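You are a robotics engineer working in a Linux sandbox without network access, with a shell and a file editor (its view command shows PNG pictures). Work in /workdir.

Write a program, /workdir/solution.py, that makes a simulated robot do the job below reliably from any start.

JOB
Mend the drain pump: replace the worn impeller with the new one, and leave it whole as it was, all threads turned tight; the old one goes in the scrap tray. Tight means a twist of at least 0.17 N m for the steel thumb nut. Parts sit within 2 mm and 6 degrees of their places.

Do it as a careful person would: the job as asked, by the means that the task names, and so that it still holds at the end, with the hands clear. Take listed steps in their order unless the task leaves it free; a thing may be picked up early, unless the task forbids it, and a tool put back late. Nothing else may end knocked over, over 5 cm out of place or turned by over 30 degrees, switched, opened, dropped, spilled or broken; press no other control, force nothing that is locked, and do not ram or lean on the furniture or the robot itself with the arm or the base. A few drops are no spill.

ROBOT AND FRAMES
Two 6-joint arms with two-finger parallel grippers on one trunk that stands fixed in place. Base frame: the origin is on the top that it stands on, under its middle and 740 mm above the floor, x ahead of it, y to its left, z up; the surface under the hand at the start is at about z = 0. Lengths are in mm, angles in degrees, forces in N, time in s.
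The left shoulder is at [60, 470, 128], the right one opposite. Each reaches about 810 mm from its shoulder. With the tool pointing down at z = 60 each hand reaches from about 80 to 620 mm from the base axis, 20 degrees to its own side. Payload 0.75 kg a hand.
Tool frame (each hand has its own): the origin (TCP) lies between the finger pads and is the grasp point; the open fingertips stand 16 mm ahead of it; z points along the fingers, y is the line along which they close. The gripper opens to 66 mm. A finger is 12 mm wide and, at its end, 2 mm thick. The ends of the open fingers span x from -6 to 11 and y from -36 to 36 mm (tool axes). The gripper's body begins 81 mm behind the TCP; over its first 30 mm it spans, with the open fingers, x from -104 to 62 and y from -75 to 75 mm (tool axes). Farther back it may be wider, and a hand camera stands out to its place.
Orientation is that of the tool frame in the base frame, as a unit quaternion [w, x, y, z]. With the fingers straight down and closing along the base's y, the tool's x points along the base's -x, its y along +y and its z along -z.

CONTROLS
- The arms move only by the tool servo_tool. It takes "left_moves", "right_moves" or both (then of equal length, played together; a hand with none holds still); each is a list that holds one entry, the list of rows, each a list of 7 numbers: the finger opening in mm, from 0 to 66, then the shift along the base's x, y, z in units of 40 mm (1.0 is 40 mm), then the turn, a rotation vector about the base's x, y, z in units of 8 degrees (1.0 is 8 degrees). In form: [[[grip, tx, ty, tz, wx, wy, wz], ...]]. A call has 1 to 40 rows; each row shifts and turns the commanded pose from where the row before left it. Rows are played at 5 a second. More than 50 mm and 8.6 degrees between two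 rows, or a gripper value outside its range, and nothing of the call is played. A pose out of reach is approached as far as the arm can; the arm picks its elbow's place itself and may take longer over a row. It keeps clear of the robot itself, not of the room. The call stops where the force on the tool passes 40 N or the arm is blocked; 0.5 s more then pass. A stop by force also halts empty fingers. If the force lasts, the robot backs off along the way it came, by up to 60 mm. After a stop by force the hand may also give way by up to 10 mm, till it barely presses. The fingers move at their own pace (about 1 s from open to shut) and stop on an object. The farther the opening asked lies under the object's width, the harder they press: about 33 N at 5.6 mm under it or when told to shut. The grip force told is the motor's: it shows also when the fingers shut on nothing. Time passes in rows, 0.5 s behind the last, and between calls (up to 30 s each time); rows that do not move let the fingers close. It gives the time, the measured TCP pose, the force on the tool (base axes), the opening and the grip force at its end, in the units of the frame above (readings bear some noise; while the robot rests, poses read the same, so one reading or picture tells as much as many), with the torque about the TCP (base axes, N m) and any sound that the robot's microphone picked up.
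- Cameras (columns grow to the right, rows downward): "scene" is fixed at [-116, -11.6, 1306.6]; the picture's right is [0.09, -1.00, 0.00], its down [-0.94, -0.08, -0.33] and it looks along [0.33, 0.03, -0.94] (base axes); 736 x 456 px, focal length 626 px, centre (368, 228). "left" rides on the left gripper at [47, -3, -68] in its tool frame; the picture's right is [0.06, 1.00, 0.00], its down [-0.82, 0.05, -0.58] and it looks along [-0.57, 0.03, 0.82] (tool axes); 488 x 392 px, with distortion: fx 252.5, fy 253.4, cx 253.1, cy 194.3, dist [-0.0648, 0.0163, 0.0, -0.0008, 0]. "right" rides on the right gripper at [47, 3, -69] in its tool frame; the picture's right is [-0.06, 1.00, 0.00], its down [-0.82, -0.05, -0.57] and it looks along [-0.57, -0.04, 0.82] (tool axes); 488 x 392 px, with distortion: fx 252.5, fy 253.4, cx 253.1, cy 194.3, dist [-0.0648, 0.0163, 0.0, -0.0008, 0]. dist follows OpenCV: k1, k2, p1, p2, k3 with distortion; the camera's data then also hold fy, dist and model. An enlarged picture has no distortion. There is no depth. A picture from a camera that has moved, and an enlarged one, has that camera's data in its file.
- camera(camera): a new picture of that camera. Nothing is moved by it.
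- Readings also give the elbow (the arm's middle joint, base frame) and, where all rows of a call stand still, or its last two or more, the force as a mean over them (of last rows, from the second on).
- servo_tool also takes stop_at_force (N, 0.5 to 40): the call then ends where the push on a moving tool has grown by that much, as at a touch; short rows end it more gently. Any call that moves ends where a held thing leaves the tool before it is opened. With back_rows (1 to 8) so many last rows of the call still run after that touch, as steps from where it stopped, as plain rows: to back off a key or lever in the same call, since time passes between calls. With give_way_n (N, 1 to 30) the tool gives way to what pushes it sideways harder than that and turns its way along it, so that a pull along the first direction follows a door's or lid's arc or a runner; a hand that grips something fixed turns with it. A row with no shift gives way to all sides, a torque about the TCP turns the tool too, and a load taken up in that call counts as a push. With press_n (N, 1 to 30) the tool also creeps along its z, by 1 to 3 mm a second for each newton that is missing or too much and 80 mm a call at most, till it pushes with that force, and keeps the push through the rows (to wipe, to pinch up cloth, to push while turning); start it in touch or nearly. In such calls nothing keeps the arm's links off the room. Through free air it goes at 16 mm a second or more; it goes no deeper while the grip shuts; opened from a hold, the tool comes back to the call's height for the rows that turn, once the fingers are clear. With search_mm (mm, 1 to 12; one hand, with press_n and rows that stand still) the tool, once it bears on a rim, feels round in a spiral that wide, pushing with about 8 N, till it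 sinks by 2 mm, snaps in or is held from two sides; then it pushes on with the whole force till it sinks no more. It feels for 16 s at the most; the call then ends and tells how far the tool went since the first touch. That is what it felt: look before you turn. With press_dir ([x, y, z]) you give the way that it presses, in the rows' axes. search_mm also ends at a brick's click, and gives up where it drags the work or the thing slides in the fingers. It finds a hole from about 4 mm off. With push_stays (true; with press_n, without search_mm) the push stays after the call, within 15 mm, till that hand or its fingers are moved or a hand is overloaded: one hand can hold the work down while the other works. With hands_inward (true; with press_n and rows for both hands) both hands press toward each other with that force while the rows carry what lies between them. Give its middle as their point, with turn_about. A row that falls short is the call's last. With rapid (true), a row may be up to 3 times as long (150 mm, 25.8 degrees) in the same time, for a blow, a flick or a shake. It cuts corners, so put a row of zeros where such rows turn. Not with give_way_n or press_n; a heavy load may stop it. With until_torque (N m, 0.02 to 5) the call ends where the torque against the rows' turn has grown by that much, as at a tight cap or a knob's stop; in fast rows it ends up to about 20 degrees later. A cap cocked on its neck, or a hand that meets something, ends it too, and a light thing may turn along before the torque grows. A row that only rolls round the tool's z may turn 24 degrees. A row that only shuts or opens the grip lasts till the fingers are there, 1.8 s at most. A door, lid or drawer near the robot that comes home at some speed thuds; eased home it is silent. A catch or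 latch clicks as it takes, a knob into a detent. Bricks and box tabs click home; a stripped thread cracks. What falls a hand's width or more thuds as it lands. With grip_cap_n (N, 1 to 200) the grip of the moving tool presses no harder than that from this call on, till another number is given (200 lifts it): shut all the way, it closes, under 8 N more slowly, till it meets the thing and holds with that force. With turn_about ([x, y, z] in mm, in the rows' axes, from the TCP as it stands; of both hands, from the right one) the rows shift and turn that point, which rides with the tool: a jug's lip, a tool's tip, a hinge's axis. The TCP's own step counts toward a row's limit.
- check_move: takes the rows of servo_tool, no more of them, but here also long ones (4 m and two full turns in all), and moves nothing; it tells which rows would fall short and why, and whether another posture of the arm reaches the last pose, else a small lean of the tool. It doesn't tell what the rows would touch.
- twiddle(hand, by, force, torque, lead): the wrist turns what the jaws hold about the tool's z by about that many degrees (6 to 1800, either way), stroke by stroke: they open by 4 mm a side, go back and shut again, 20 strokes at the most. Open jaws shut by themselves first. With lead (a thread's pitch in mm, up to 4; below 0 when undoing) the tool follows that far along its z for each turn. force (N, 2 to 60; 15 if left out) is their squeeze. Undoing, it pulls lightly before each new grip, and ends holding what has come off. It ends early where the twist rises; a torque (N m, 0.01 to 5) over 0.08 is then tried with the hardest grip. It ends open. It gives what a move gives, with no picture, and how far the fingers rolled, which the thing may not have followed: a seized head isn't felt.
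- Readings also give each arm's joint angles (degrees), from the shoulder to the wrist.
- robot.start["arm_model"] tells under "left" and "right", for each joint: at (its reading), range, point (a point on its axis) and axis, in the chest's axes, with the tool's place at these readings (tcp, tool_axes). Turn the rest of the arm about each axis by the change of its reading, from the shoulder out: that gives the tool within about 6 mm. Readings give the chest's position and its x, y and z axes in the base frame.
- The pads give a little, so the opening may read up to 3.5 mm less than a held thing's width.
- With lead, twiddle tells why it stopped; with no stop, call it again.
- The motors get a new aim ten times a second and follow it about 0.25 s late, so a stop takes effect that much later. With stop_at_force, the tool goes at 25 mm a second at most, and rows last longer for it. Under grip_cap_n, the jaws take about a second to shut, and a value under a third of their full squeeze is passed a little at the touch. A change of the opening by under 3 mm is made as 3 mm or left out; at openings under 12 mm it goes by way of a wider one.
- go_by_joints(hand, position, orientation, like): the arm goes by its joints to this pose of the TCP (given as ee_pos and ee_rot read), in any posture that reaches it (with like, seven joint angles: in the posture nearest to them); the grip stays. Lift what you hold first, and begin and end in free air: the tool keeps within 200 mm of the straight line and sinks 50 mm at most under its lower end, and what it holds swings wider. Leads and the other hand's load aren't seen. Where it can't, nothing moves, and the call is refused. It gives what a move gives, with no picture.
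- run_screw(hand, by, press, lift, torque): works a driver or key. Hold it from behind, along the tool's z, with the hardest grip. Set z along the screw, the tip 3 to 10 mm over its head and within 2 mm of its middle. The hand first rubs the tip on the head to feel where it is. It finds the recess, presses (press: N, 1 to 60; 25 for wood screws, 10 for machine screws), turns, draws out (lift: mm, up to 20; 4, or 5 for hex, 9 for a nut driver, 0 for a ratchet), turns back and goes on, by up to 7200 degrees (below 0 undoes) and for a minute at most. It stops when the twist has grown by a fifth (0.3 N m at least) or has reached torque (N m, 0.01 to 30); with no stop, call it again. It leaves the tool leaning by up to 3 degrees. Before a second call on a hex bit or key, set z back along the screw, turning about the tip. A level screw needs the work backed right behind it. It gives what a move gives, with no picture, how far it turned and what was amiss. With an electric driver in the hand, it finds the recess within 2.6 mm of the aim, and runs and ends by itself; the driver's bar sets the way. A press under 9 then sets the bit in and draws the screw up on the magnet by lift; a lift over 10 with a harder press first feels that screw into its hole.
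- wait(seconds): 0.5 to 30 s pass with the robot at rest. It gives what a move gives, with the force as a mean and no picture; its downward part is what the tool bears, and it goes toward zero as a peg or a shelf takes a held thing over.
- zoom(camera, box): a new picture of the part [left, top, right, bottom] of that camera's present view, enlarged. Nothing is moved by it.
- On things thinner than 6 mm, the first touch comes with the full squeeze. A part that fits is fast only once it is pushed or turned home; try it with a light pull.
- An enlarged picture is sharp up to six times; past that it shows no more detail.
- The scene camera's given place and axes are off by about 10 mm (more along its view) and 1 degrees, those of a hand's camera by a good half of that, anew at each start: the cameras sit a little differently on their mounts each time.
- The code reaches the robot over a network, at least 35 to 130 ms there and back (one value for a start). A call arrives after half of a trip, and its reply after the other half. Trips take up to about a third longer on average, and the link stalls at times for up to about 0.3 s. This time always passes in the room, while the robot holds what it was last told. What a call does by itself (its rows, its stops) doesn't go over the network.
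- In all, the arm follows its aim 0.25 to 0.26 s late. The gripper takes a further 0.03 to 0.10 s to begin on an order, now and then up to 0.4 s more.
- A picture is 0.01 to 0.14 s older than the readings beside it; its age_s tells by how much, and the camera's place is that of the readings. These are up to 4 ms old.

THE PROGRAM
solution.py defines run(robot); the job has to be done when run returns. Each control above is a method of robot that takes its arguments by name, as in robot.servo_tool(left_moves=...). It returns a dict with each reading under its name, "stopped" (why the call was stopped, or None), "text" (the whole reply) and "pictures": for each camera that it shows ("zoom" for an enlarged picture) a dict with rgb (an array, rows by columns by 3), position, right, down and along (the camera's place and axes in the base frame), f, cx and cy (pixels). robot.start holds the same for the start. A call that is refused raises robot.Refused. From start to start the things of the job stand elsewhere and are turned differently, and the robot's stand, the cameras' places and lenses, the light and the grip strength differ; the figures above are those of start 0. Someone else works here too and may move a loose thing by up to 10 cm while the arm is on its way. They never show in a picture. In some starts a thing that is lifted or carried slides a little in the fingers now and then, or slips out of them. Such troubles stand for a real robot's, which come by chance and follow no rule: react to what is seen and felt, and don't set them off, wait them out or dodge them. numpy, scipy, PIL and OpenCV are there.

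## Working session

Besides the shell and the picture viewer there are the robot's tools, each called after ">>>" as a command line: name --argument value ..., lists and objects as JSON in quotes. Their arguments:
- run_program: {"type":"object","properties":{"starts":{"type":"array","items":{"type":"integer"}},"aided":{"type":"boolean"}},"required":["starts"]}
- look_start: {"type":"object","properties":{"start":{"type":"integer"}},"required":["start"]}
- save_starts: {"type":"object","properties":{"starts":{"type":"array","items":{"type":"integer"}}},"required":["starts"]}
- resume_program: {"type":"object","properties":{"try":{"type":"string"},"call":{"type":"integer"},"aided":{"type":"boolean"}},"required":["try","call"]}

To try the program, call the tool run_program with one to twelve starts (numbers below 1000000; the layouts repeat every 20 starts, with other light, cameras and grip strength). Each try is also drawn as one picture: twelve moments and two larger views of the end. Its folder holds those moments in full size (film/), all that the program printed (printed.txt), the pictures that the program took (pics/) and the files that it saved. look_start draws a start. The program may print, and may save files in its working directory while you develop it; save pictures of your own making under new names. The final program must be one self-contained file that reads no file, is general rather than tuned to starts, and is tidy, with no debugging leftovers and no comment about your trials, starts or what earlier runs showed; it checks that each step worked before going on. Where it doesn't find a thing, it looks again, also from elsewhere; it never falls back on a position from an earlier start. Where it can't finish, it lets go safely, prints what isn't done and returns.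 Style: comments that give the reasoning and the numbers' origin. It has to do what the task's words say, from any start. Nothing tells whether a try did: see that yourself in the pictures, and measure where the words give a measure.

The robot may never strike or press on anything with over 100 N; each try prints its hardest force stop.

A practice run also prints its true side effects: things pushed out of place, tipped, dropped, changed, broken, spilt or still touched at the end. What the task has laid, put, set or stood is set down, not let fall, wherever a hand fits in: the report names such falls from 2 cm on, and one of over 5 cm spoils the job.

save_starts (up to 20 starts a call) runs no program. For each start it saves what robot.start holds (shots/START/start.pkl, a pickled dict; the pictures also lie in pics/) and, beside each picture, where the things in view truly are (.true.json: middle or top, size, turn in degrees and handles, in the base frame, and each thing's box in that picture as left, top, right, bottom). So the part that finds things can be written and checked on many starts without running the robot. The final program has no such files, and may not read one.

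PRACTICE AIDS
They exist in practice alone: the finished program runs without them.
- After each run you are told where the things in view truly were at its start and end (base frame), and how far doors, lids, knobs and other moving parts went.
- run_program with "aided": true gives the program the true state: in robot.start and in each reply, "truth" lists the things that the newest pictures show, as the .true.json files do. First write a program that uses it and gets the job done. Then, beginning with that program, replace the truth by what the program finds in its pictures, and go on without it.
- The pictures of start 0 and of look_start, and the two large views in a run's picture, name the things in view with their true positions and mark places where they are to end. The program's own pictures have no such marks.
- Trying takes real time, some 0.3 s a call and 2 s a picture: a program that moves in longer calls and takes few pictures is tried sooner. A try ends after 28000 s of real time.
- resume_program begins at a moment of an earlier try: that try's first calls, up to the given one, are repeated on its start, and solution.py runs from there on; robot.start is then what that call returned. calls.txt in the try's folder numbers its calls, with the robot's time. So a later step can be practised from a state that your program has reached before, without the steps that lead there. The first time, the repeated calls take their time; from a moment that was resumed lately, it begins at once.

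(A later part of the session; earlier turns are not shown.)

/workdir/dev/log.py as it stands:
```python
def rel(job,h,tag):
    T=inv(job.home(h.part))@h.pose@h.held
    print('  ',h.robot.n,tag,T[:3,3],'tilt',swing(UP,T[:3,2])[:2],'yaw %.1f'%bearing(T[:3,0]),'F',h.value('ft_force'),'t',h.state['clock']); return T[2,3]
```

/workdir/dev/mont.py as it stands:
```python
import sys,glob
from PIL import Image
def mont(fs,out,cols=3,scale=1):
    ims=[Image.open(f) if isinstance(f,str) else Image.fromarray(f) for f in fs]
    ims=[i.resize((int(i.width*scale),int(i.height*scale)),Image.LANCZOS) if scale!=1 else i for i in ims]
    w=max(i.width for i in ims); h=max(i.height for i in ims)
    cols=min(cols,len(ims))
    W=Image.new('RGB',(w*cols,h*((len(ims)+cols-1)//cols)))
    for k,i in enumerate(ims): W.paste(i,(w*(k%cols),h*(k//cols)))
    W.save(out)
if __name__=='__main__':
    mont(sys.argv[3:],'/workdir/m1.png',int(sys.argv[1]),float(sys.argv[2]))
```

>>> run_program --starts '[13,14,15]' --aided true

```text
start 13: the program ran to its end; ended at 78 s after 45 calls; force stops 0; side effects: none; picture: runs/026_start13/film.png
truly, at the start (base frame, mm): pump motor middle [224.0, -141.0, 56.0], turned -61.0 degrees; new impeller middle [306.0, 217.0, 18.0], turned -90.0 degrees; lint strainer middle [221.0, -143.0, 95.0], turned -61.0 degrees; pump cover middle [221.0, -143.0, 113.0], turned -61.0 degrees; steel thumb nut middle [192.0, -90.0, 103.0], turned -61.0 degrees; steel thumb nut middle [250.0, -195.0, 103.0], turned -61.0 degrees; scrap tray top [272.0, -342.0, 4.0], turned -88.0 degrees; pump parts tray middle [297.0, 277.0, 8.0], turned -90.0 degrees; scrap tray middle [272.0, -342.0, 18.0], turned -88.0 degrees; pump leaflet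 middle [509.0, -129.0, 133.0], turned -75.0 degrees
truly, at the end (base frame, mm): pump motor middle [224.0, -141.0, 56.0], turned -61.0 degrees; new impeller middle [306.0, 217.0, 18.0], turned -90.0 degrees; lint strainer middle [221.0, -143.0, 95.0], turned -61.0 degrees; pump cover middle [221.0, -143.0, 113.0], turned -61.0 degrees; steel thumb nut middle [192.0, -90.0, 103.0], turned -61.0 degrees; steel thumb nut middle [250.0, -195.0, 103.0], turned -61.0 degrees; scrap tray top [272.0, -342.0, 4.0], turned -88.0 degrees; scrap tray middle [272.0, -342.0, 18.0], turned -88.0 degrees; pump parts tray middle [297.0, 277.0, 8.0], turned -90.0 degrees; pump leaflet middle [509.0, -129.0, 133.0], turned -75.0 degrees
Traceback (most recent call last):
  File "solution.py", line 1309, in run
  File "solution.py", line 1319, in run
  File "solution.py", line 1056, in plan
  File "solution.py", line 1047, in free_spot
<run_path>.Trouble: there is no free place for the new impeller

start 14: the program ran to its end; ended at 71 s after 42 calls; force stops 0; side effects: none; picture: runs/026_start14/film.png
truly, at the start (base frame, mm): pump motor middle [235.0, 12.0, 56.0], turned -157.0 degrees; new impeller middle [368.0, 311.0, 18.0], turned -81.0 degrees; lint strainer middle [234.0, 15.0, 95.0], turned -157.0 degrees; pump cover middle [234.0, 15.0, 113.0], turned -157.0 degrees; steel thumb nut middle [289.0, 39.0, 103.0], turned -157.0 degrees; steel thumb nut middle [179.0, -8.0, 103.0], turned -157.0 degrees; scrap tray top [417.0, -258.0, 4.0], turned -72.0 degrees; scrap tray middle [417.0, -258.0, 18.0], turned -72.0 degrees; pump leaflet middle [610.0, 50.0, 133.0], turned -90.0 degrees; pump parts tray middle [348.0, 368.0, 8.0], turned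 -81.0 degrees
truly, at the end (base frame, mm): pump motor middle [235.0, 12.0, 56.0], turned -157.0 degrees; new impeller middle [368.0, 311.0, 18.0], turned -81.0 degrees; lint strainer middle [234.0, 15.0, 95.0], turned -157.0 degrees; pump cover middle [234.0, 15.0, 113.0], turned -157.0 degrees; steel thumb nut middle [289.0, 39.0, 103.0], turned -157.0 degrees; steel thumb nut middle [179.0, -8.0, 103.0], turned -157.0 degrees; scrap tray top [417.0, -258.0, 4.0], turned -72.0 degrees; pump parts tray middle [348.0, 368.0, 8.0], turned -81.0 degrees; scrap tray middle [417.0, -258.0, 18.0], turned -72.0 degrees
Traceback (most recent call last):
  File "solution.py", line 1309, in run
  File "solution.py", line 1319, in run
  File "solution.py", line 1056, in plan
  File "solution.py", line 1047, in free_spot
<run_path>.Trouble: there is no free place for the worn impeller

start 15: the program ran to its end; ended at 75 s after 42 calls; force stops 0; side effects: none; picture: runs/026_start15/film.png
truly, at the start (base frame, mm): pump motor middle [402.0, -40.0, 56.0], turned -118.0 degrees; new impeller middle [308.0, 298.0, 18.0], turned -98.0 degrees; lint strainer middle [399.0, -38.0, 95.0], turned -118.0 degrees; pump cover middle [399.0, -38.0, 113.0], turned -118.0 degrees; steel thumb nut middle [427.0, 15.0, 103.0], turned -118.0 degrees; steel thumb nut middle [371.0, -91.0, 103.0], turned -118.0 degrees; scrap tray top [367.0, -261.0, 4.0], turned -59.0 degrees; scrap tray middle [367.0, -261.0, 18.0], turned -59.0 degrees; pump leaflet middle [608.0, 30.0, 133.0], turned -89.0 degrees; pump parts tray middle [307.0, 359.0, 8.0], turned -98.0 degrees
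truly, at the end (base frame, mm): pump motor middle [402.0, -40.0, 56.0], turned -118.0 degrees; new impeller middle [308.0, 298.0, 18.0], turned -98.0 degrees; lint strainer middle [399.0, -38.0, 95.0], turned -118.0 degrees; pump cover middle [399.0, -38.0, 113.0], turned -118.0 degrees; steel thumb nut middle [427.0, 15.0, 103.0], turned -118.0 degrees; steel thumb nut middle [371.0, -91.0, 103.0], turned -118.0 degrees; scrap tray top [367.0, -261.0, 4.0], turned -59.0 degrees; pump parts tray middle [307.0, 359.0, 8.0], turned -98.0 degrees; scrap tray middle [367.0, -261.0, 18.0], turned -59.0 degrees
Traceback (most recent call last):
  File "solution.py", line 1309, in run
  File "solution.py", line 1319, in run
  File "solution.py", line 1056, in plan
  File "solution.py", line 1047, in free_spot
<run_path>.Trouble: there is no free place for the new impeller
```

```bash
cd /workdir; for d in runs/026*; do echo == $d; cut -c1-330 $d/log.txt | grep -v ' cal \| tray \|fingers' | head -100; done; python3 dev/mont.py 3 1 runs/026*/map.png
```

```text
== runs/026_start13
18 20 found 0.9 [ 181.57 -142.93   34.  ] [ 214.4  -119.07    9.17] -62.25 3.08
26 39 calibrated 0.22 [-0.   -0.02  0.11 -1.38  1.45 -1.04] [-4.96  4.16 -4.62] [ 216.97 -143.93    0.  ] -61.96
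29 45 found 0.87 [ 216.97 -143.93   30.  ] [ 179.13 -168.87   21.04] -65.06 2.95
37 63 calibrated 0.18 [-0.    0.14  0.09  1.97  2.43 -3.44] [  6.25   5.08 -15.94] [ 216.84 -138.56    0.  ] -60.84
37 63 tie [ 0.77 -0.42] [ 1.09 -0.59 -0.99  0.45 -0.09]
CKPT survey 45
[ 212.42 -139.68    0.  ] -61.25460385846838 [([221.0, -143.0, 113.0], -61.0, 0)] [ 266. -340.    0.] [([272.0, -342.0, 18.0], -88.0, 0)] [([306.0, 217.0, 18.0], -90.0, 0)] [(array([16.52, -8.57]), np.int32(4288)), (array([ 286.5 , -472.69]), np.int32(2688)), (array([303.81, 222.43]), np.int32(2032)), (array([ 206., -330.]), np.
Traceback (most recent call last):
  File "solution.py", line 1309, in run
    try: f(robot)
         ~^^^^^^^
  File "solution.py", line 1319, in run
    try: job.plan()
         ~~~~~~~~^^
  File "solution.py", line 1056, in plan
    passed.spot = self.free_spot(passed, self.right if main is self.left else self.left)
                  ~~~~~~~~~~~~~~^^^^^^^^^^^^^^^^^^^^^^^^^^^^^^^^^^^^^^^^^^^^^^^^^^^^^^^^
  File "solution.py", line 1047, in free_spot
    raise Trouble(f"there is no free place for the {part.name}")
<run_path>.Trouble: there is no free place for the new impeller

== runs/026_start14
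15 16 found 0.89 [239.23  72.07  34.  ] [258.25  30.9   -6.03] -157.08 3.83
23 34 calibrated 0.29 [-0.    0.03  0.09 -4.06  0.2  -0.45] [1.36 3.69 4.78] [222.01   8.06   0.  ] -158.33
26 41 found 0.92 [222.01   8.06  30.  ] [235.92  16.38   1.67] -159.49 1.52
34 58 calibrated 0.12 [-0.    0.07 -0.05 -1.18 -0.07 -2.46] [-2.66  2.88  0.62] [237.45  13.15   0.  ] -157.45
34 58 tie [1.43 0.36] [ 2.05  0.52 -0.8  -0.75 -0.26]
CKPT survey 42
[234.4   14.26   0.  ] -157.0863276178037 [([234.0, 15.0, 113.0], -157.0, 0)] [ 416.67 -262.67    0.  ] [([417.0, -258.0, 18.0], -72.0, 0)] [([368.0, 311.0, 18.0], -81.0, 0)] [(array([19.86, 34.57]), np.int32(4416)), (array([ 571.14, -143.43]), np.int32(3360)), (array([379.77, 327.41]), np.int32(2800)), (array([ 634., -150.]), n
Traceback (most recent call last):
  File "solution.py", line 1309, in run
    try: f(robot)
         ~^^^^^^^
  File "solution.py", line 1319, in run
    try: job.plan()
         ~~~~~~~~^^
  File "solution.py", line 1056, in plan
    passed.spot = self.free_spot(passed, self.right if main is self.left else self.left)
                  ~~~~~~~~~~~~~~^^^^^^^^^^^^^^^^^^^^^^^^^^^^^^^^^^^^^^^^^^^^^^^^^^^^^^^^
  File "solution.py", line 1047, in free_spot
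    raise Trouble(f"there is no free place for the {part.name}")
<run_path>.Trouble: there is no free place for the worn impeller

== runs/026_start15
15 17 found 0.93 [370.36 -36.63  34.  ] [401.12 -47.86  11.66] -115.49 2.6
23 37 calibrated 0.24 [-0.    0.03  0.04  2.23  0.86  2.38] [-5.48  4.47  3.56] [402.03 -32.35   0.  ] -117.18
26 43 found 0.87 [402.03 -32.35  30.  ] [412.38 -46.17  -2.12] -116.08 3.42
34 61 calibrated 0.16 [ 0.   -0.13 -0.15  3.1   0.12  2.2 ] [-2.79  0.07 -2.68] [391.54 -29.69   0.  ] -116.91
34 61 tie [-0.42 -0.8 ] [-0.6  -1.15 -0.07 -0.38 -0.15]
CKPT survey 42
[397.7  -34.39  -0.  ] -117.71066344672835 [([399.0, -38.0, 113.0], -118.0, 0)] [ 366. -256.    0.] [([367.0, -261.0, 18.0], -59.0, 0)] [([308.0, 298.0, 18.0], -98.0, 0)] [(array([ 574.68, -141.14]), np.int32(7216)), (array([17.86, 39.67]), np.int32(3824)), (array([312.35, 323.59]), np.int32(2528)), (array([ 621.56, -154.17]), n
Traceback (most recent call last):
  File "solution.py", line 1309, in run
    try: f(robot)
         ~^^^^^^^
  File "solution.py", line 1319, in run
    try: job.plan()
         ~~~~~~~~^^
  File "solution.py", line 1056, in plan
    passed.spot = self.free_spot(passed, self.right if main is self.left else self.left)
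                  ~~~~~~~~~~~~~~^^^^^^^^^^^^^^^^^^^^^^^^^^^^^^^^^^^^^^^^^^^^^^^^^^^^^^^^
  File "solution.py", line 1047, in free_spot
    raise Trouble(f"there is no free place for the {part.name}")
<run_path>.Trouble: there is no free place for the new impeller
```

```bash
cd /workdir && wc -l src/*.py dev/*.py && cat b.sh
```

```text
    74 src/a_geom.py
   103 src/b_models.py
   257 src/c_vision.py
   361 src/d_hand.py
   216 src/e_job.py
   225 src/f_work.py
    24 dev/a3.py
    36 dev/a4.py
    42 dev/base.py
    20 dev/e1.py
    28 dev/e10.py
     8 dev/e11.py
    13 dev/e12.py
    14 dev/e13.py
    11 dev/e14.py
    13 dev/e15.py
    15 dev/e16.py
    28 dev/e17.py
    20 dev/e18.py
    24 dev/e19.py
    24 dev/e2.py
    28 dev/e3.py
    29 dev/e4.py
    42 dev/e5.py
    23 dev/e6.py
    23 dev/e7.py
    26 dev/e8.py
    12 dev/e9.py
    47 dev/f1.py
    51 dev/f2.py
    22 dev/f3.py
    29 dev/g1.py
    10 dev/g2.py
    36 dev/geofit.py
    75 dev/hook.py
    22 dev/k1.py
    18 dev/kin.py
    28 dev/lay.py
    63 dev/lib.py
     3 dev/log.py
    25 dev/models.py
    12 dev/mont.py
     5 dev/off.py
    23 dev/prof.py
     8 dev/prof2.py
    19 dev/t1.py
    10 dev/t2.py
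   126 dev/vis.py
  2371 total
#!/bin/bash
cat src/[a-f]_*.py dev/hook.py dev/log.py $1 > solution.py; python3 -m py_compile solution.py
```

```bash
cd /workdir && cat src/a_geom.py src/b_models.py src/c_vision.py
```

```text
import cv2
import numpy as np
from numpy.linalg import inv, norm
from scipy.optimize import least_squares
from scipy.spatial.transform import Rotation


# ---------------------------------------------------------------- geometry (mm, degrees)

UP = np.array([0.0, 0.0, 1.0])
DOWN = np.diag([-1.0, 1.0, -1.0])  # fingers down, closing along the base's y


def rot(vector):
    return Rotation.from_rotvec(np.array(vector, float), degrees=True).as_matrix()


def rot_z(angle):
    return rot([0, 0, angle])


def rotvec(R):
    return Rotation.from_matrix(R).as_rotvec(degrees=True)


def pose(R=np.eye(3), t=(0, 0, 0)):
    T = np.eye(4)
    T[:3, :3], T[:3, 3] = R, t
    return T


def shift(x=0, y=0, z=0):
    return pose(t=(x, y, z))


def turn_at(R, point):
    """The motion that turns by R about a point."""
    return pose(R, point - R @ point)


def apply(T, points):
    return np.asarray(points, float) @ T[:3, :3].T + T[:3, 3]


def unit(v):
    return v / (norm(v, axis=-1, keepdims=True) + 1e-12)


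def wrap(angle, period=360):
    return (angle + period / 2) % period - period / 2


def bearing(v):
    return np.degrees(np.arctan2(v[1], v[0]))


def heading(angle):
    return np.array([np.cos(np.radians(angle)), np.sin(np.radians(angle)), 0.0])


def swing(a, b):
    """The shortest rotation (a vector) that takes direction a to direction b."""
    axis = np.cross(a, b)
    return unit(axis) * np.degrees(np.arctan2(norm(axis), a @ b))


def tilt(T):
    return norm(swing(UP, T[:3, 2]))


def upright(T):
    return pose(rot(swing(T[:3, 2], UP)) @ T[:3, :3], T[:3, 3])


# ---------------------------------------------------------------- shapes of the parts

def segment(a, b, step):
    n = int(norm(b - a) / step)
    return a + np.outer((np.arange(n) + 0.5) / max(n, 1), b - a), np.tile(unit(b - a), (n, 1))


class Cylinder:
    """An upright cylinder or tube. edges: which of top, bottom and sides show as edges."""

    def __init__(self, r, z0, z1, x=0, bore=0, edges="tbs"):
        self.r, self.z0, self.z1, self.bore, self.edges = r, z0, z1, bore, edges
        self.middle = np.array([x, 0, (z0 + z1) / 2])

    def moved(self, by):
        return Cylinder(self.r, self.z0 + by[2], self.z1 + by[2], self.middle[0] + by[0], self.bore, self.edges)

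    def outline(self, eye, step):
        foot = self.middle * [1, 1, 0]
        for kind, r, z in (("t", self.r, self.z1), ("t", self.bore, self.z1),
                           ("b", self.r, self.z0), ("b", self.bore, self.z0)):
            if kind in self.edges and r:
                a = np.linspace(0, 2 * np.pi, max(8, int(2 * np.pi * r / step)), endpoint=False)
                yield (foot + np.c_[r * np.cos(a), r * np.sin(a), z + 0 * a],
                       np.c_[-np.sin(a), np.cos(a), 0 * a])
        distance = norm((eye - foot)[:2])
        if "s" in self.edges and distance > self.r:
            for side in (1, -1):
                rim = foot + self.r * heading(bearing(eye - foot) + side * np.degrees(np.arccos(self.r / distance)))
                yield segment(rim + self.z0 * UP, rim + self.z1 * UP, step)

    def hides(self, points, eye, margin=0.25):
        d = eye - points + 1e-9
        a, b = (self.z0 + margin - points[:, 2]) / d[:, 2], (self.z1 - margin - points[:, 2]) / d[:, 2]
        enter, leave = np.maximum(np.minimum(a, b), 0), np.minimum(np.maximum(a, b), 1)
        o, d = (points - self.middle)[:, :2], d[:, :2]
        closest = np.clip(-(o * d).sum(1) / (d * d).sum(1), enter, leave)
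        near, first, last = (norm(o + d * t[:, None], axis=1) for t in (closest, enter, leave))
        return (enter < leave) & (near < self.r - margin) & (np.maximum(first, last) > self.bore + margin)


class Box:
    """A box along the axes, with its edges rounded by r."""

    def __init__(self, x, y, z, r=0, edges="tbs"):
        self.lo, self.hi = np.array([x, y, z], float).T
        self.r, self.edges = r, edges
        self.middle = (self.lo + self.hi) / 2

    def moved(self, by):
        return Box(*np.array([self.lo + by, self.hi + by]).T, self.r, self.edges)

    def outline(self, eye, step):
        lo, hi = self.lo + self.r, self.hi - self.r
        for axis in range(3):
            across = [i for i in range(3) if i != axis]
            for signs in ((-1, -1), (-1, 1), (1, -1), (1, 1)):
                if ("s" if axis == 2 else "t" if signs[1] > 0 else "b") not in self.edges:
                    continue
                side = np.zeros(3)
                side[across] = signs
                a, b = np.where(side > 0, hi, lo), np.where(side >= 0, hi, lo)
                out = np.zeros(3)
                if self.r:  # a rounded edge shows only where it is part of the silhouette
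                    out = unit(np.cross(b - a, eye - a))
                    out *= self.r * np.sign(out @ side)
                    if (out * side < -1e-9).any():
                        continue
                yield segment(a + out, b + out, step)

    def hides(self, points, eye, margin=0.25):
        margin += 0.3 * self.r
        d = eye - points + 1e-9
        a, b = (self.lo + margin - points) / d, (self.hi - margin - points) / d
        return np.maximum(np.minimum(a, b).max(1), 0) < np.minimum(np.maximum(a, b).min(1), 1)


# The sizes of this pump, measured in pictures from several sides. Its frame lies on the table under the
# shaft, with the two studs along x and the yellow coils toward -y.
STUD = 60
COILS = np.array([0, -41, 34])
MOTOR = [Cylinder(31.9, 68, 86.1, bore=25.9, edges="ts"), Cylinder(31.9, 64, 68, edges="b"),  # housing
         Cylinder(20, 46, 64, edges=""), Box((-9, 9), (28, 62), (64, 82), edges=""),  # neck, outlet
         Box((-79.7, 79.7), (-55, 55), (0, 5.5), edges="t"), Box((-33, 33), (-30, 30), (5.5, 46.8)),  # plate, stator
         Box((2, 31.8), (-50, -30.1), (10.4, 50.3), 4.7), Box((-31.8, -2), (-50, -30.1), (10.4, 50.3), 4.7),  # coils
         Box((-68.7, -29), (-8.75, 8.75), (72.5, 83), 1.5), Box((29, 68.7), (-8.75, 8.75), (72.5, 83), 1.5),  # arms
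         Cylinder(3, 89, 110.3, -STUD, edges="ts"), Cylinder(3, 89, 110.3, STUD, edges="ts")]

# The loose parts, each from the middle of its foot.
IMPELLER = [Cylinder(8, 11.5, 26.8, edges="ts"), Cylinder(6.5, 26.8, 28.3, edges="t"),
            Cylinder(8, 3.4, 11.5, edges=""), Cylinder(23.2, 0, 3.4)]
STRAINER = [Cylinder(20, 7, 24, edges="ts"), Cylinder(18.5, 24, 25.5, edges="t"), Cylinder(30.1, 4.1, 7.1)]
COVER = [Cylinder(25, 6.1, 23.1), Cylinder(15, 23.1, 47.8, bore=11.85), Cylinder(31.1, 0.3, 5.8),
         Box((-70.8, -29), (-9.8, 9.8), (0, 6.2)), Box((29, 70.8), (-9.8, 9.8), (0, 6.2)),
         Cylinder(3.6, 6, 6.3, -STUD, edges="t"), Cylinder(3.6, 6, 6.3, STUD, edges="t")]
NUT = [Cylinder(11.85, 6.7, 16.2, bore=3.3, edges="bs"), Cylinder(11, 16.2, 17.1, bore=3.45, edges="t"),
       Cylinder(11.85, 16.1, 16.2, edges="t")]

# The outline of a fingertip as the hand's camera sees it, in the tool's frame with y counted from the
# finger's inner face: along its near outer edge to the tip, across the tip, back along its far edge.
FINGERTIP = np.array([[11.2, 9.3, 0], [8.2, 1.6, 16], [8.2, 0, 16], [-2.3, 0, 16], [-9.2, 1.9, -4]])


# ---------------------------------------------------------------- pictures and edge fitting

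class View:
    """A picture as an ideal pinhole camera would have taken it."""

    def __init__(self, picture):
        rgb = np.ascontiguousarray(picture["rgb"])
        self.f = picture["f"]
        self.centre = np.array([picture["cx"], picture["cy"]]) - 0.5  # pixel 0 spans 0 to 1
        if "dist" in picture:
            K = np.array([[self.f, 0, self.centre[0]], [0, self.f, self.centre[1]], [0, 0, 1]])
            real = K.copy()
            real[1, 1] = picture["fy"]
            rgb = cv2.undistort(rgb, real, np.array(picture["dist"], float), None, K)
        self.rgb = rgb
        self.size = np.array(rgb.shape[1::-1])
        axes = np.array([picture["right"], picture["down"], picture["along"]]).T
        self.given = pose(Rotation.from_matrix(axes).as_matrix(), picture["position"])
        self.pose = self.given  # a hand replaces this by its calibrated pose
        self.blocked = np.zeros(rgb.shape[:2], np.uint8)  # pixels that the fingers cover
        # The square root evens out the contrast of edges in light and in shadow.
        self.image = cv2.GaussianBlur(16 * np.sqrt(rgb.astype(np.float32) + 4), (0, 0), 0.7)

    def pixel(self, seen):
        """Pixels of points given in the camera's frame."""
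        return self.centre + self.f * seen[..., :2] / np.maximum(seen[..., 2:], 1e-3)

    def project(self, points):
        return self.pixel(apply(inv(self.pose), points))

    def ray(self, pixel):
        return self.pose[:3, :3] @ np.r_[(np.asarray(pixel) - self.centre) / self.f, 1]

    def on_plane(self, pixel, z):
        ray = self.ray(pixel)
        return self.pose[:3, 3] + ray * (z - self.pose[2, 3]) / min(ray[2], -1e-3)

    def shows(self, pixels):
        pixels = np.reshape(pixels, (-1, 2))
        inside = ((pixels > 3) & (pixels < self.size - 4)).all(-1)
        col, row = np.clip(pixels, 0, self.size - 1).astype(int).T
        return inside & (self.blocked[row, col] == 0)

    def covers(self, mask, points):
        """Which of these points the picture shows inside a mask."""
        pixels = self.project(np.reshape(points, (-1, 3)))
        col, row = np.clip(np.round(pixels), 0, self.size - 1).astype(int).T
        return self.shows(pixels) & mask[row, col]

    def sample(self, pixels, image=None):
        pixels = pixels.astype(np.float32)
        return cv2.remap(self.image if image is None else image, pixels[..., 0], pixels[..., 1],
                         cv2.INTER_CUBIC, borderMode=cv2.BORDER_REPLICATE)

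    def edges_across(self, pixels, normals, reach, count=3):
        """Offsets and strengths of the strongest edges along each normal."""
        s = np.arange(-reach - 1.5, reach + 1.75, 0.5)
        along = normals[:, ::-1] * [1, -1]
        line = pixels[:, None] + s[None, :, None] * normals[:, None]
        profile = sum(self.sample(line + k * along[:, None]) for k in (-1.5, 0, 1.5)) / 3
        slope = norm(profile[:, 2:] - profile[:, :-2], axis=2)
        a, b, c = slope[:, :-2], slope[:, 1:-1], slope[:, 2:]
        peaks = np.where((b > a) & (b >= c) & (b > 3), b, 0)  # below 3 it is the camera's grain
        offsets = s[2:-2] + 0.25 * (a - c) / np.minimum(a - 2 * b + c, -1e-6)
        best = np.argsort(-peaks, 1)[:, :count]
        return np.take_along_axis(offsets, best, 1), np.take_along_axis(peaks, best, 1)


def zoom_box(pixels, size, margin=12):
    """A box of the picture's shape round these pixels, enlarging it five times at the most."""
    pixels = np.clip(pixels, 0, size)
    lo, hi = pixels.min(0) - margin, pixels.max(0) + margin
    half = size / 2 * np.clip(((hi - lo) / size).max(), 1 / 5, 0.92)
    middle = np.clip((lo + hi) / 2, half, size - half)
    return np.round(np.r_[middle - half, middle + half]).astype(int).tolist()


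def unhidden(view, points, bodies):
    """Which points no solid of these bodies (each a model and its pose) hides from the camera."""
    keep = apply(inv(view.pose), points)[:, 2] > 20
    for solids, T in bodies:
        local, eye = apply(inv(T), points), apply(inv(T), view.pose[:3, 3])
        for solid in solids:
            keep &= ~solid.hides(local, eye)
    return keep


def visible(view, solids, T, others=(), spacing=4):
    """The edge points of a model at pose T that no solid hides, with their pixels and normals."""
    to_camera = inv(view.pose) @ T
    eye = inv(to_camera)[:3, 3]
    depth = norm(apply(to_camera, solids[0].middle))
    points, tangents = map(np.vstack, zip(*(e for s in solids for e in s.outline(eye, spacing * depth / view.f))))
    keep = unhidden(view, apply(T, points), [(solids, T), *others])
    points, tangents = points[keep], tangents[keep]
    pixels = view.pixel(apply(to_camera, points))
    along = unit(view.pixel(apply(to_camera, points + 0.01 * tangents)) - pixels)
    return points, pixels, along[:, ::-1] * [-1, 1]


def match(view, solids, T, others=(), spacing=4):
    """Those of the visible edge points that lie in the picture and not behind a finger."""
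    points, pixels, normals = visible(view, solids, T, others, spacing)
    keep = view.shows(pixels)
    return points[keep], pixels[keep], normals[keep]


def search(view, solids, poses, radius, others=(), step=1.5, count=3):
    """The likeliest poses of a model among these and all within radius of them on their level.

    A pose scores by how much stronger the picture's slope is across its edges than along them, so that
    print and clutter average out.
    """
    scale = view.f * step / norm(poses[0][:3, 3] - view.pose[:3, 3])  # pixels per step
    smooth = cv2.GaussianBlur(view.image, (0, 0), max(0.5, 0.5 * scale))
    dx, dy = (cv2.Sobel(smooth, cv2.CV_32F, 1 - k, k) * max(1, scale / 2) / 4 for k in (0, 1))
    tensor = np.dstack([(dx * dx).sum(2), (dx * dy).sum(2), (dy * dy).sum(2)])
    span = np.arange(-(radius // step), radius // step + 1) * step
    grid = np.array([(x, y, 0) for x in span for y in span if np.hypot(x, y) <= radius])
    found = []
    for T in poses:
        points, _, normals = visible(view, solids, T, others, 2 * max(scale, 1))
        if len(points) < 12:
            continue
        pick = slice(None, None, len(points) // 100 + 1)
        pixels = view.project(apply(T, points[pick]) + grid[:, None])
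        shown = view.shows(pixels).reshape(len(grid), -1)
        col, row = np.moveaxis(np.clip(np.round(pixels), 0, view.size - 1).astype(int), 2, 0)
        xx, xy, yy = np.moveaxis(tensor[row, col], 2, 0)
        nx, ny = normals[pick].T
        across = np.clip(xx * nx * nx + 2 * xy * nx * ny + yy * ny * ny, 0, xx + yy)
        across, along = np.sqrt(across), np.sqrt(xx + yy - across)
        score = (shown * (across - along) / (across + along + 8)).sum(1) / np.maximum(shown.sum(1), 0.7 * len(nx))
        for _ in range(count):
            best = np.argmax(score)
            found.append((score[best], shift(*grid[best]) @ T))
            score[norm(grid - grid[best], axis=1) < 4 * step] = -1
    return [T for _, T in sorted(found, key=lambda entry: -entry[0])[:count]]


def fit(view, solids, T, reaches=(12, 8, 5, 3, 2), others=(), slack=(20, 8), pivot=None):
    """Moves a model from pose T until its edges lie on the picture's.

    slack is how far (mm, degrees; a pair, or six values in the base's axes) the true pose may lie
    from T. Returns the pose and the share of the model's visible edges that were found.
    """
    pivot = solids[0].middle if pivot is None else np.asarray(pivot, float)
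    stiffness = 1 / np.repeat(slack, 6 // len(slack)).astype(float) ** 2
    start, to_camera = T, inv(view.pose)
    for reach in reaches:
        points, pixels, normals = match(view, solids, T, others)
        if len(points) < 12:
            return T, 0.0
        offsets, strength = view.edges_across(pixels, normals, reach)
        for k in range(6):
            width = max(0.6, 0.5 * reach * 0.8 ** k)
            world, centre = apply(T, points), apply(T, pivot)
            seen = apply(to_camera, world)
            miss = offsets - ((view.pixel(seen) - pixels) * normals).sum(1)[:, None]
            # Each point is drawn to its candidate edges by their strength and nearness.
            pull = strength / (strength + 8) * np.exp(-0.5 * (miss / width) ** 2)
            total = pull.sum(1)
            # Neighbouring points err alike, so about eight of them count as one measurement.
            weight = total / (total + 0.3) / (8 * width ** 2)
            grad = np.c_[normals, -(normals * seen[:, :2]).sum(1) / seen[:, 2]] * view.f / seen[:, 2:]
            grad = grad @ to_camera[:3, :3]
            J = np.c_[grad, np.radians(np.cross(world - centre, grad))]
            drift = np.r_[centre - apply(start, pivot), rotvec(T[:3, :3] @ start[:3, :3].T)]
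            step = np.linalg.solve(J.T @ (J * weight[:, None]) + np.diag(stiffness),
                                   J.T @ (weight * (pull * miss).sum(1) / (total + 1e-9)) - stiffness * drift)
            T = shift(*step[:3]) @ turn_at(rot(step[3:]), centre) @ T
    return T, float(((np.abs(miss) < 1.2) & (strength > 0)).any(1).mean())


def colour_masks(rgb):
    r, g, b = cv2.GaussianBlur(rgb.astype(np.float32), (0, 0), 1).transpose(2, 0, 1)
    return {"yellow": (np.minimum(r, g) - b > 0.45 * r + 4) & (g > 0.62 * r) & (g < 1.12 * r) & (r > 35),
            "red": (r > 1.8 * g + 8) & (r > 1.8 * b + 8),
            "blue": (b > 1.25 * r + 6) & (b > 1.06 * g)}


def mat_mask(rgb):
    """The pixels with the hue of the green mat, whatever the camera's colour cast and in shadow too."""
    light = np.log(cv2.GaussianBlur(rgb.astype(np.float32), (0, 0), 1.2) + 6)
    hue = light - light.mean(2, keepdims=True)
    green = (hue[..., 1] > 0.06) & (hue[..., 1] > hue[..., 2]) & (hue[..., 1] > hue[..., 0] + 0.08)
    usual = np.median(hue[green], 0) if green.any() else np.zeros(3)
    return norm(hue - usual, axis=2) < 0.5 * norm(usual)




def best(fits):
    return max(fits, key=lambda result: result[1], default=(None, 0.0))


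def blobs(mask, join=1):
    """Middle pixel and area of each patch of a mask, largest first; gaps under join pixels don't count."""
    joined = cv2.morphologyEx(mask.astype(np.uint8), cv2.MORPH_CLOSE, np.ones((join, join), np.uint8))
    _, _, stats, middles = cv2.connectedComponentsWithStats(joined)
    return sorted(zip(middles[1:], stats[1:, cv2.CC_STAT_AREA]), key=lambda blob: -blob[1])


def find_tray(view, near, radius, others=()):
    """The middle of the red scrap tray (150 by 120 mm) and the share of it that is seen. Its outline is
    laid over the picture so as to hold the most red and the least of anything else."""
    cell, red = 4, colour_masks(view.rgb)["red"]
    span = np.arange(-radius - 100, radius + 101, cell)
    points = np.array([(near[0] + x, near[1] + y, 28) for x in span for y in span])  # just under its rim
    seen = view.shows(view.project(points)) & unhidden(view, points, others)
    votes = (seen * np.where(view.covers(red, points), 1, -1)).reshape(len(span), -1).astype(np.float32)
    x, y = np.mgrid[-100:101:cell, -100:101:cell]
    found = []
    for c, s, _ in map(heading, range(0, 180, 6)):
        outline = (np.abs(c * x + s * y) < 75) & (np.abs(c * y - s * x) < 60)
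        share = cv2.filter2D(votes, -1, outline.astype(np.float32), borderType=cv2.BORDER_CONSTANT) / outline.sum()
        found.append((points[share.ravel() >= share.max() - 0.005].mean(0) * [1, 1, 0], share.max()))
    middle, share = best(found)
    note("tray", middle, share, view=view)  # DBG
    return middle, share


class Table:
    """A map of the table, put together from the hands' pictures: where the bare mat is, and the trays."""
    CELL = 4
    POINTS = np.moveaxis(np.mgrid[0:640:CELL, -640:640:CELL, 0:1][..., 0], 0, 2).astype(float)

    def __init__(self):
        self.mat, self.blue, self.red = np.zeros((3, *self.POINTS.shape[:2]), bool)
        self.things = []  # middle and area of whatever small lies on the mat or in a tray

    def add(self, view, others):
        points = self.POINTS.reshape(-1, 3)
        clear = unhidden(view, points, others)
        masks = colour_masks(view.rgb)
        mat, blue, red = ((clear & view.covers(mask, points)).reshape(self.mat.shape)
                          for mask in (mat_mask(view.rgb), masks["blue"], masks["red"]))
        self.mat, self.blue, self.red = self.mat | mat, self.blue | blue, self.red | red
        odd = (clear & view.shows(view.project(points))).reshape(mat.shape) & ~(mat | blue | red)
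        odd = cv2.morphologyEx(odd.astype(np.uint8), cv2.MORPH_OPEN, np.ones((4, 4), np.uint8))
        self.things += [(self.POINTS[0, 0] + self.CELL * np.array([row, col, 0]), area * self.CELL ** 2)
                        for (col, row), area in blobs(odd) if area * self.CELL ** 2 < 15000]

    def at(self, layer, points):
        cells = np.round((points - self.POINTS[0, 0])[..., :2] / self.CELL).astype(int)
        row, col = np.moveaxis(np.clip(cells, 0, np.array(layer.shape) - 1), -1, 0)
        return layer[row, col]

    def room(self):
        """How far the bare mat reaches round each cell."""
        mat = np.pad(cv2.medianBlur(self.mat.astype(np.uint8), 3), 1)
        return cv2.distanceTransform(mat, cv2.DIST_L2, 5)[1:-1, 1:-1] * self.CELL

    def low(self):
        """Where nothing stands higher than a tray. The seams between mat and trays are closed."""
        return cv2.morphologyEx((self.mat | self.blue | self.red).astype(np.uint8), cv2.MORPH_CLOSE,
                                np.ones((19, 19), np.uint8)) > 0
```

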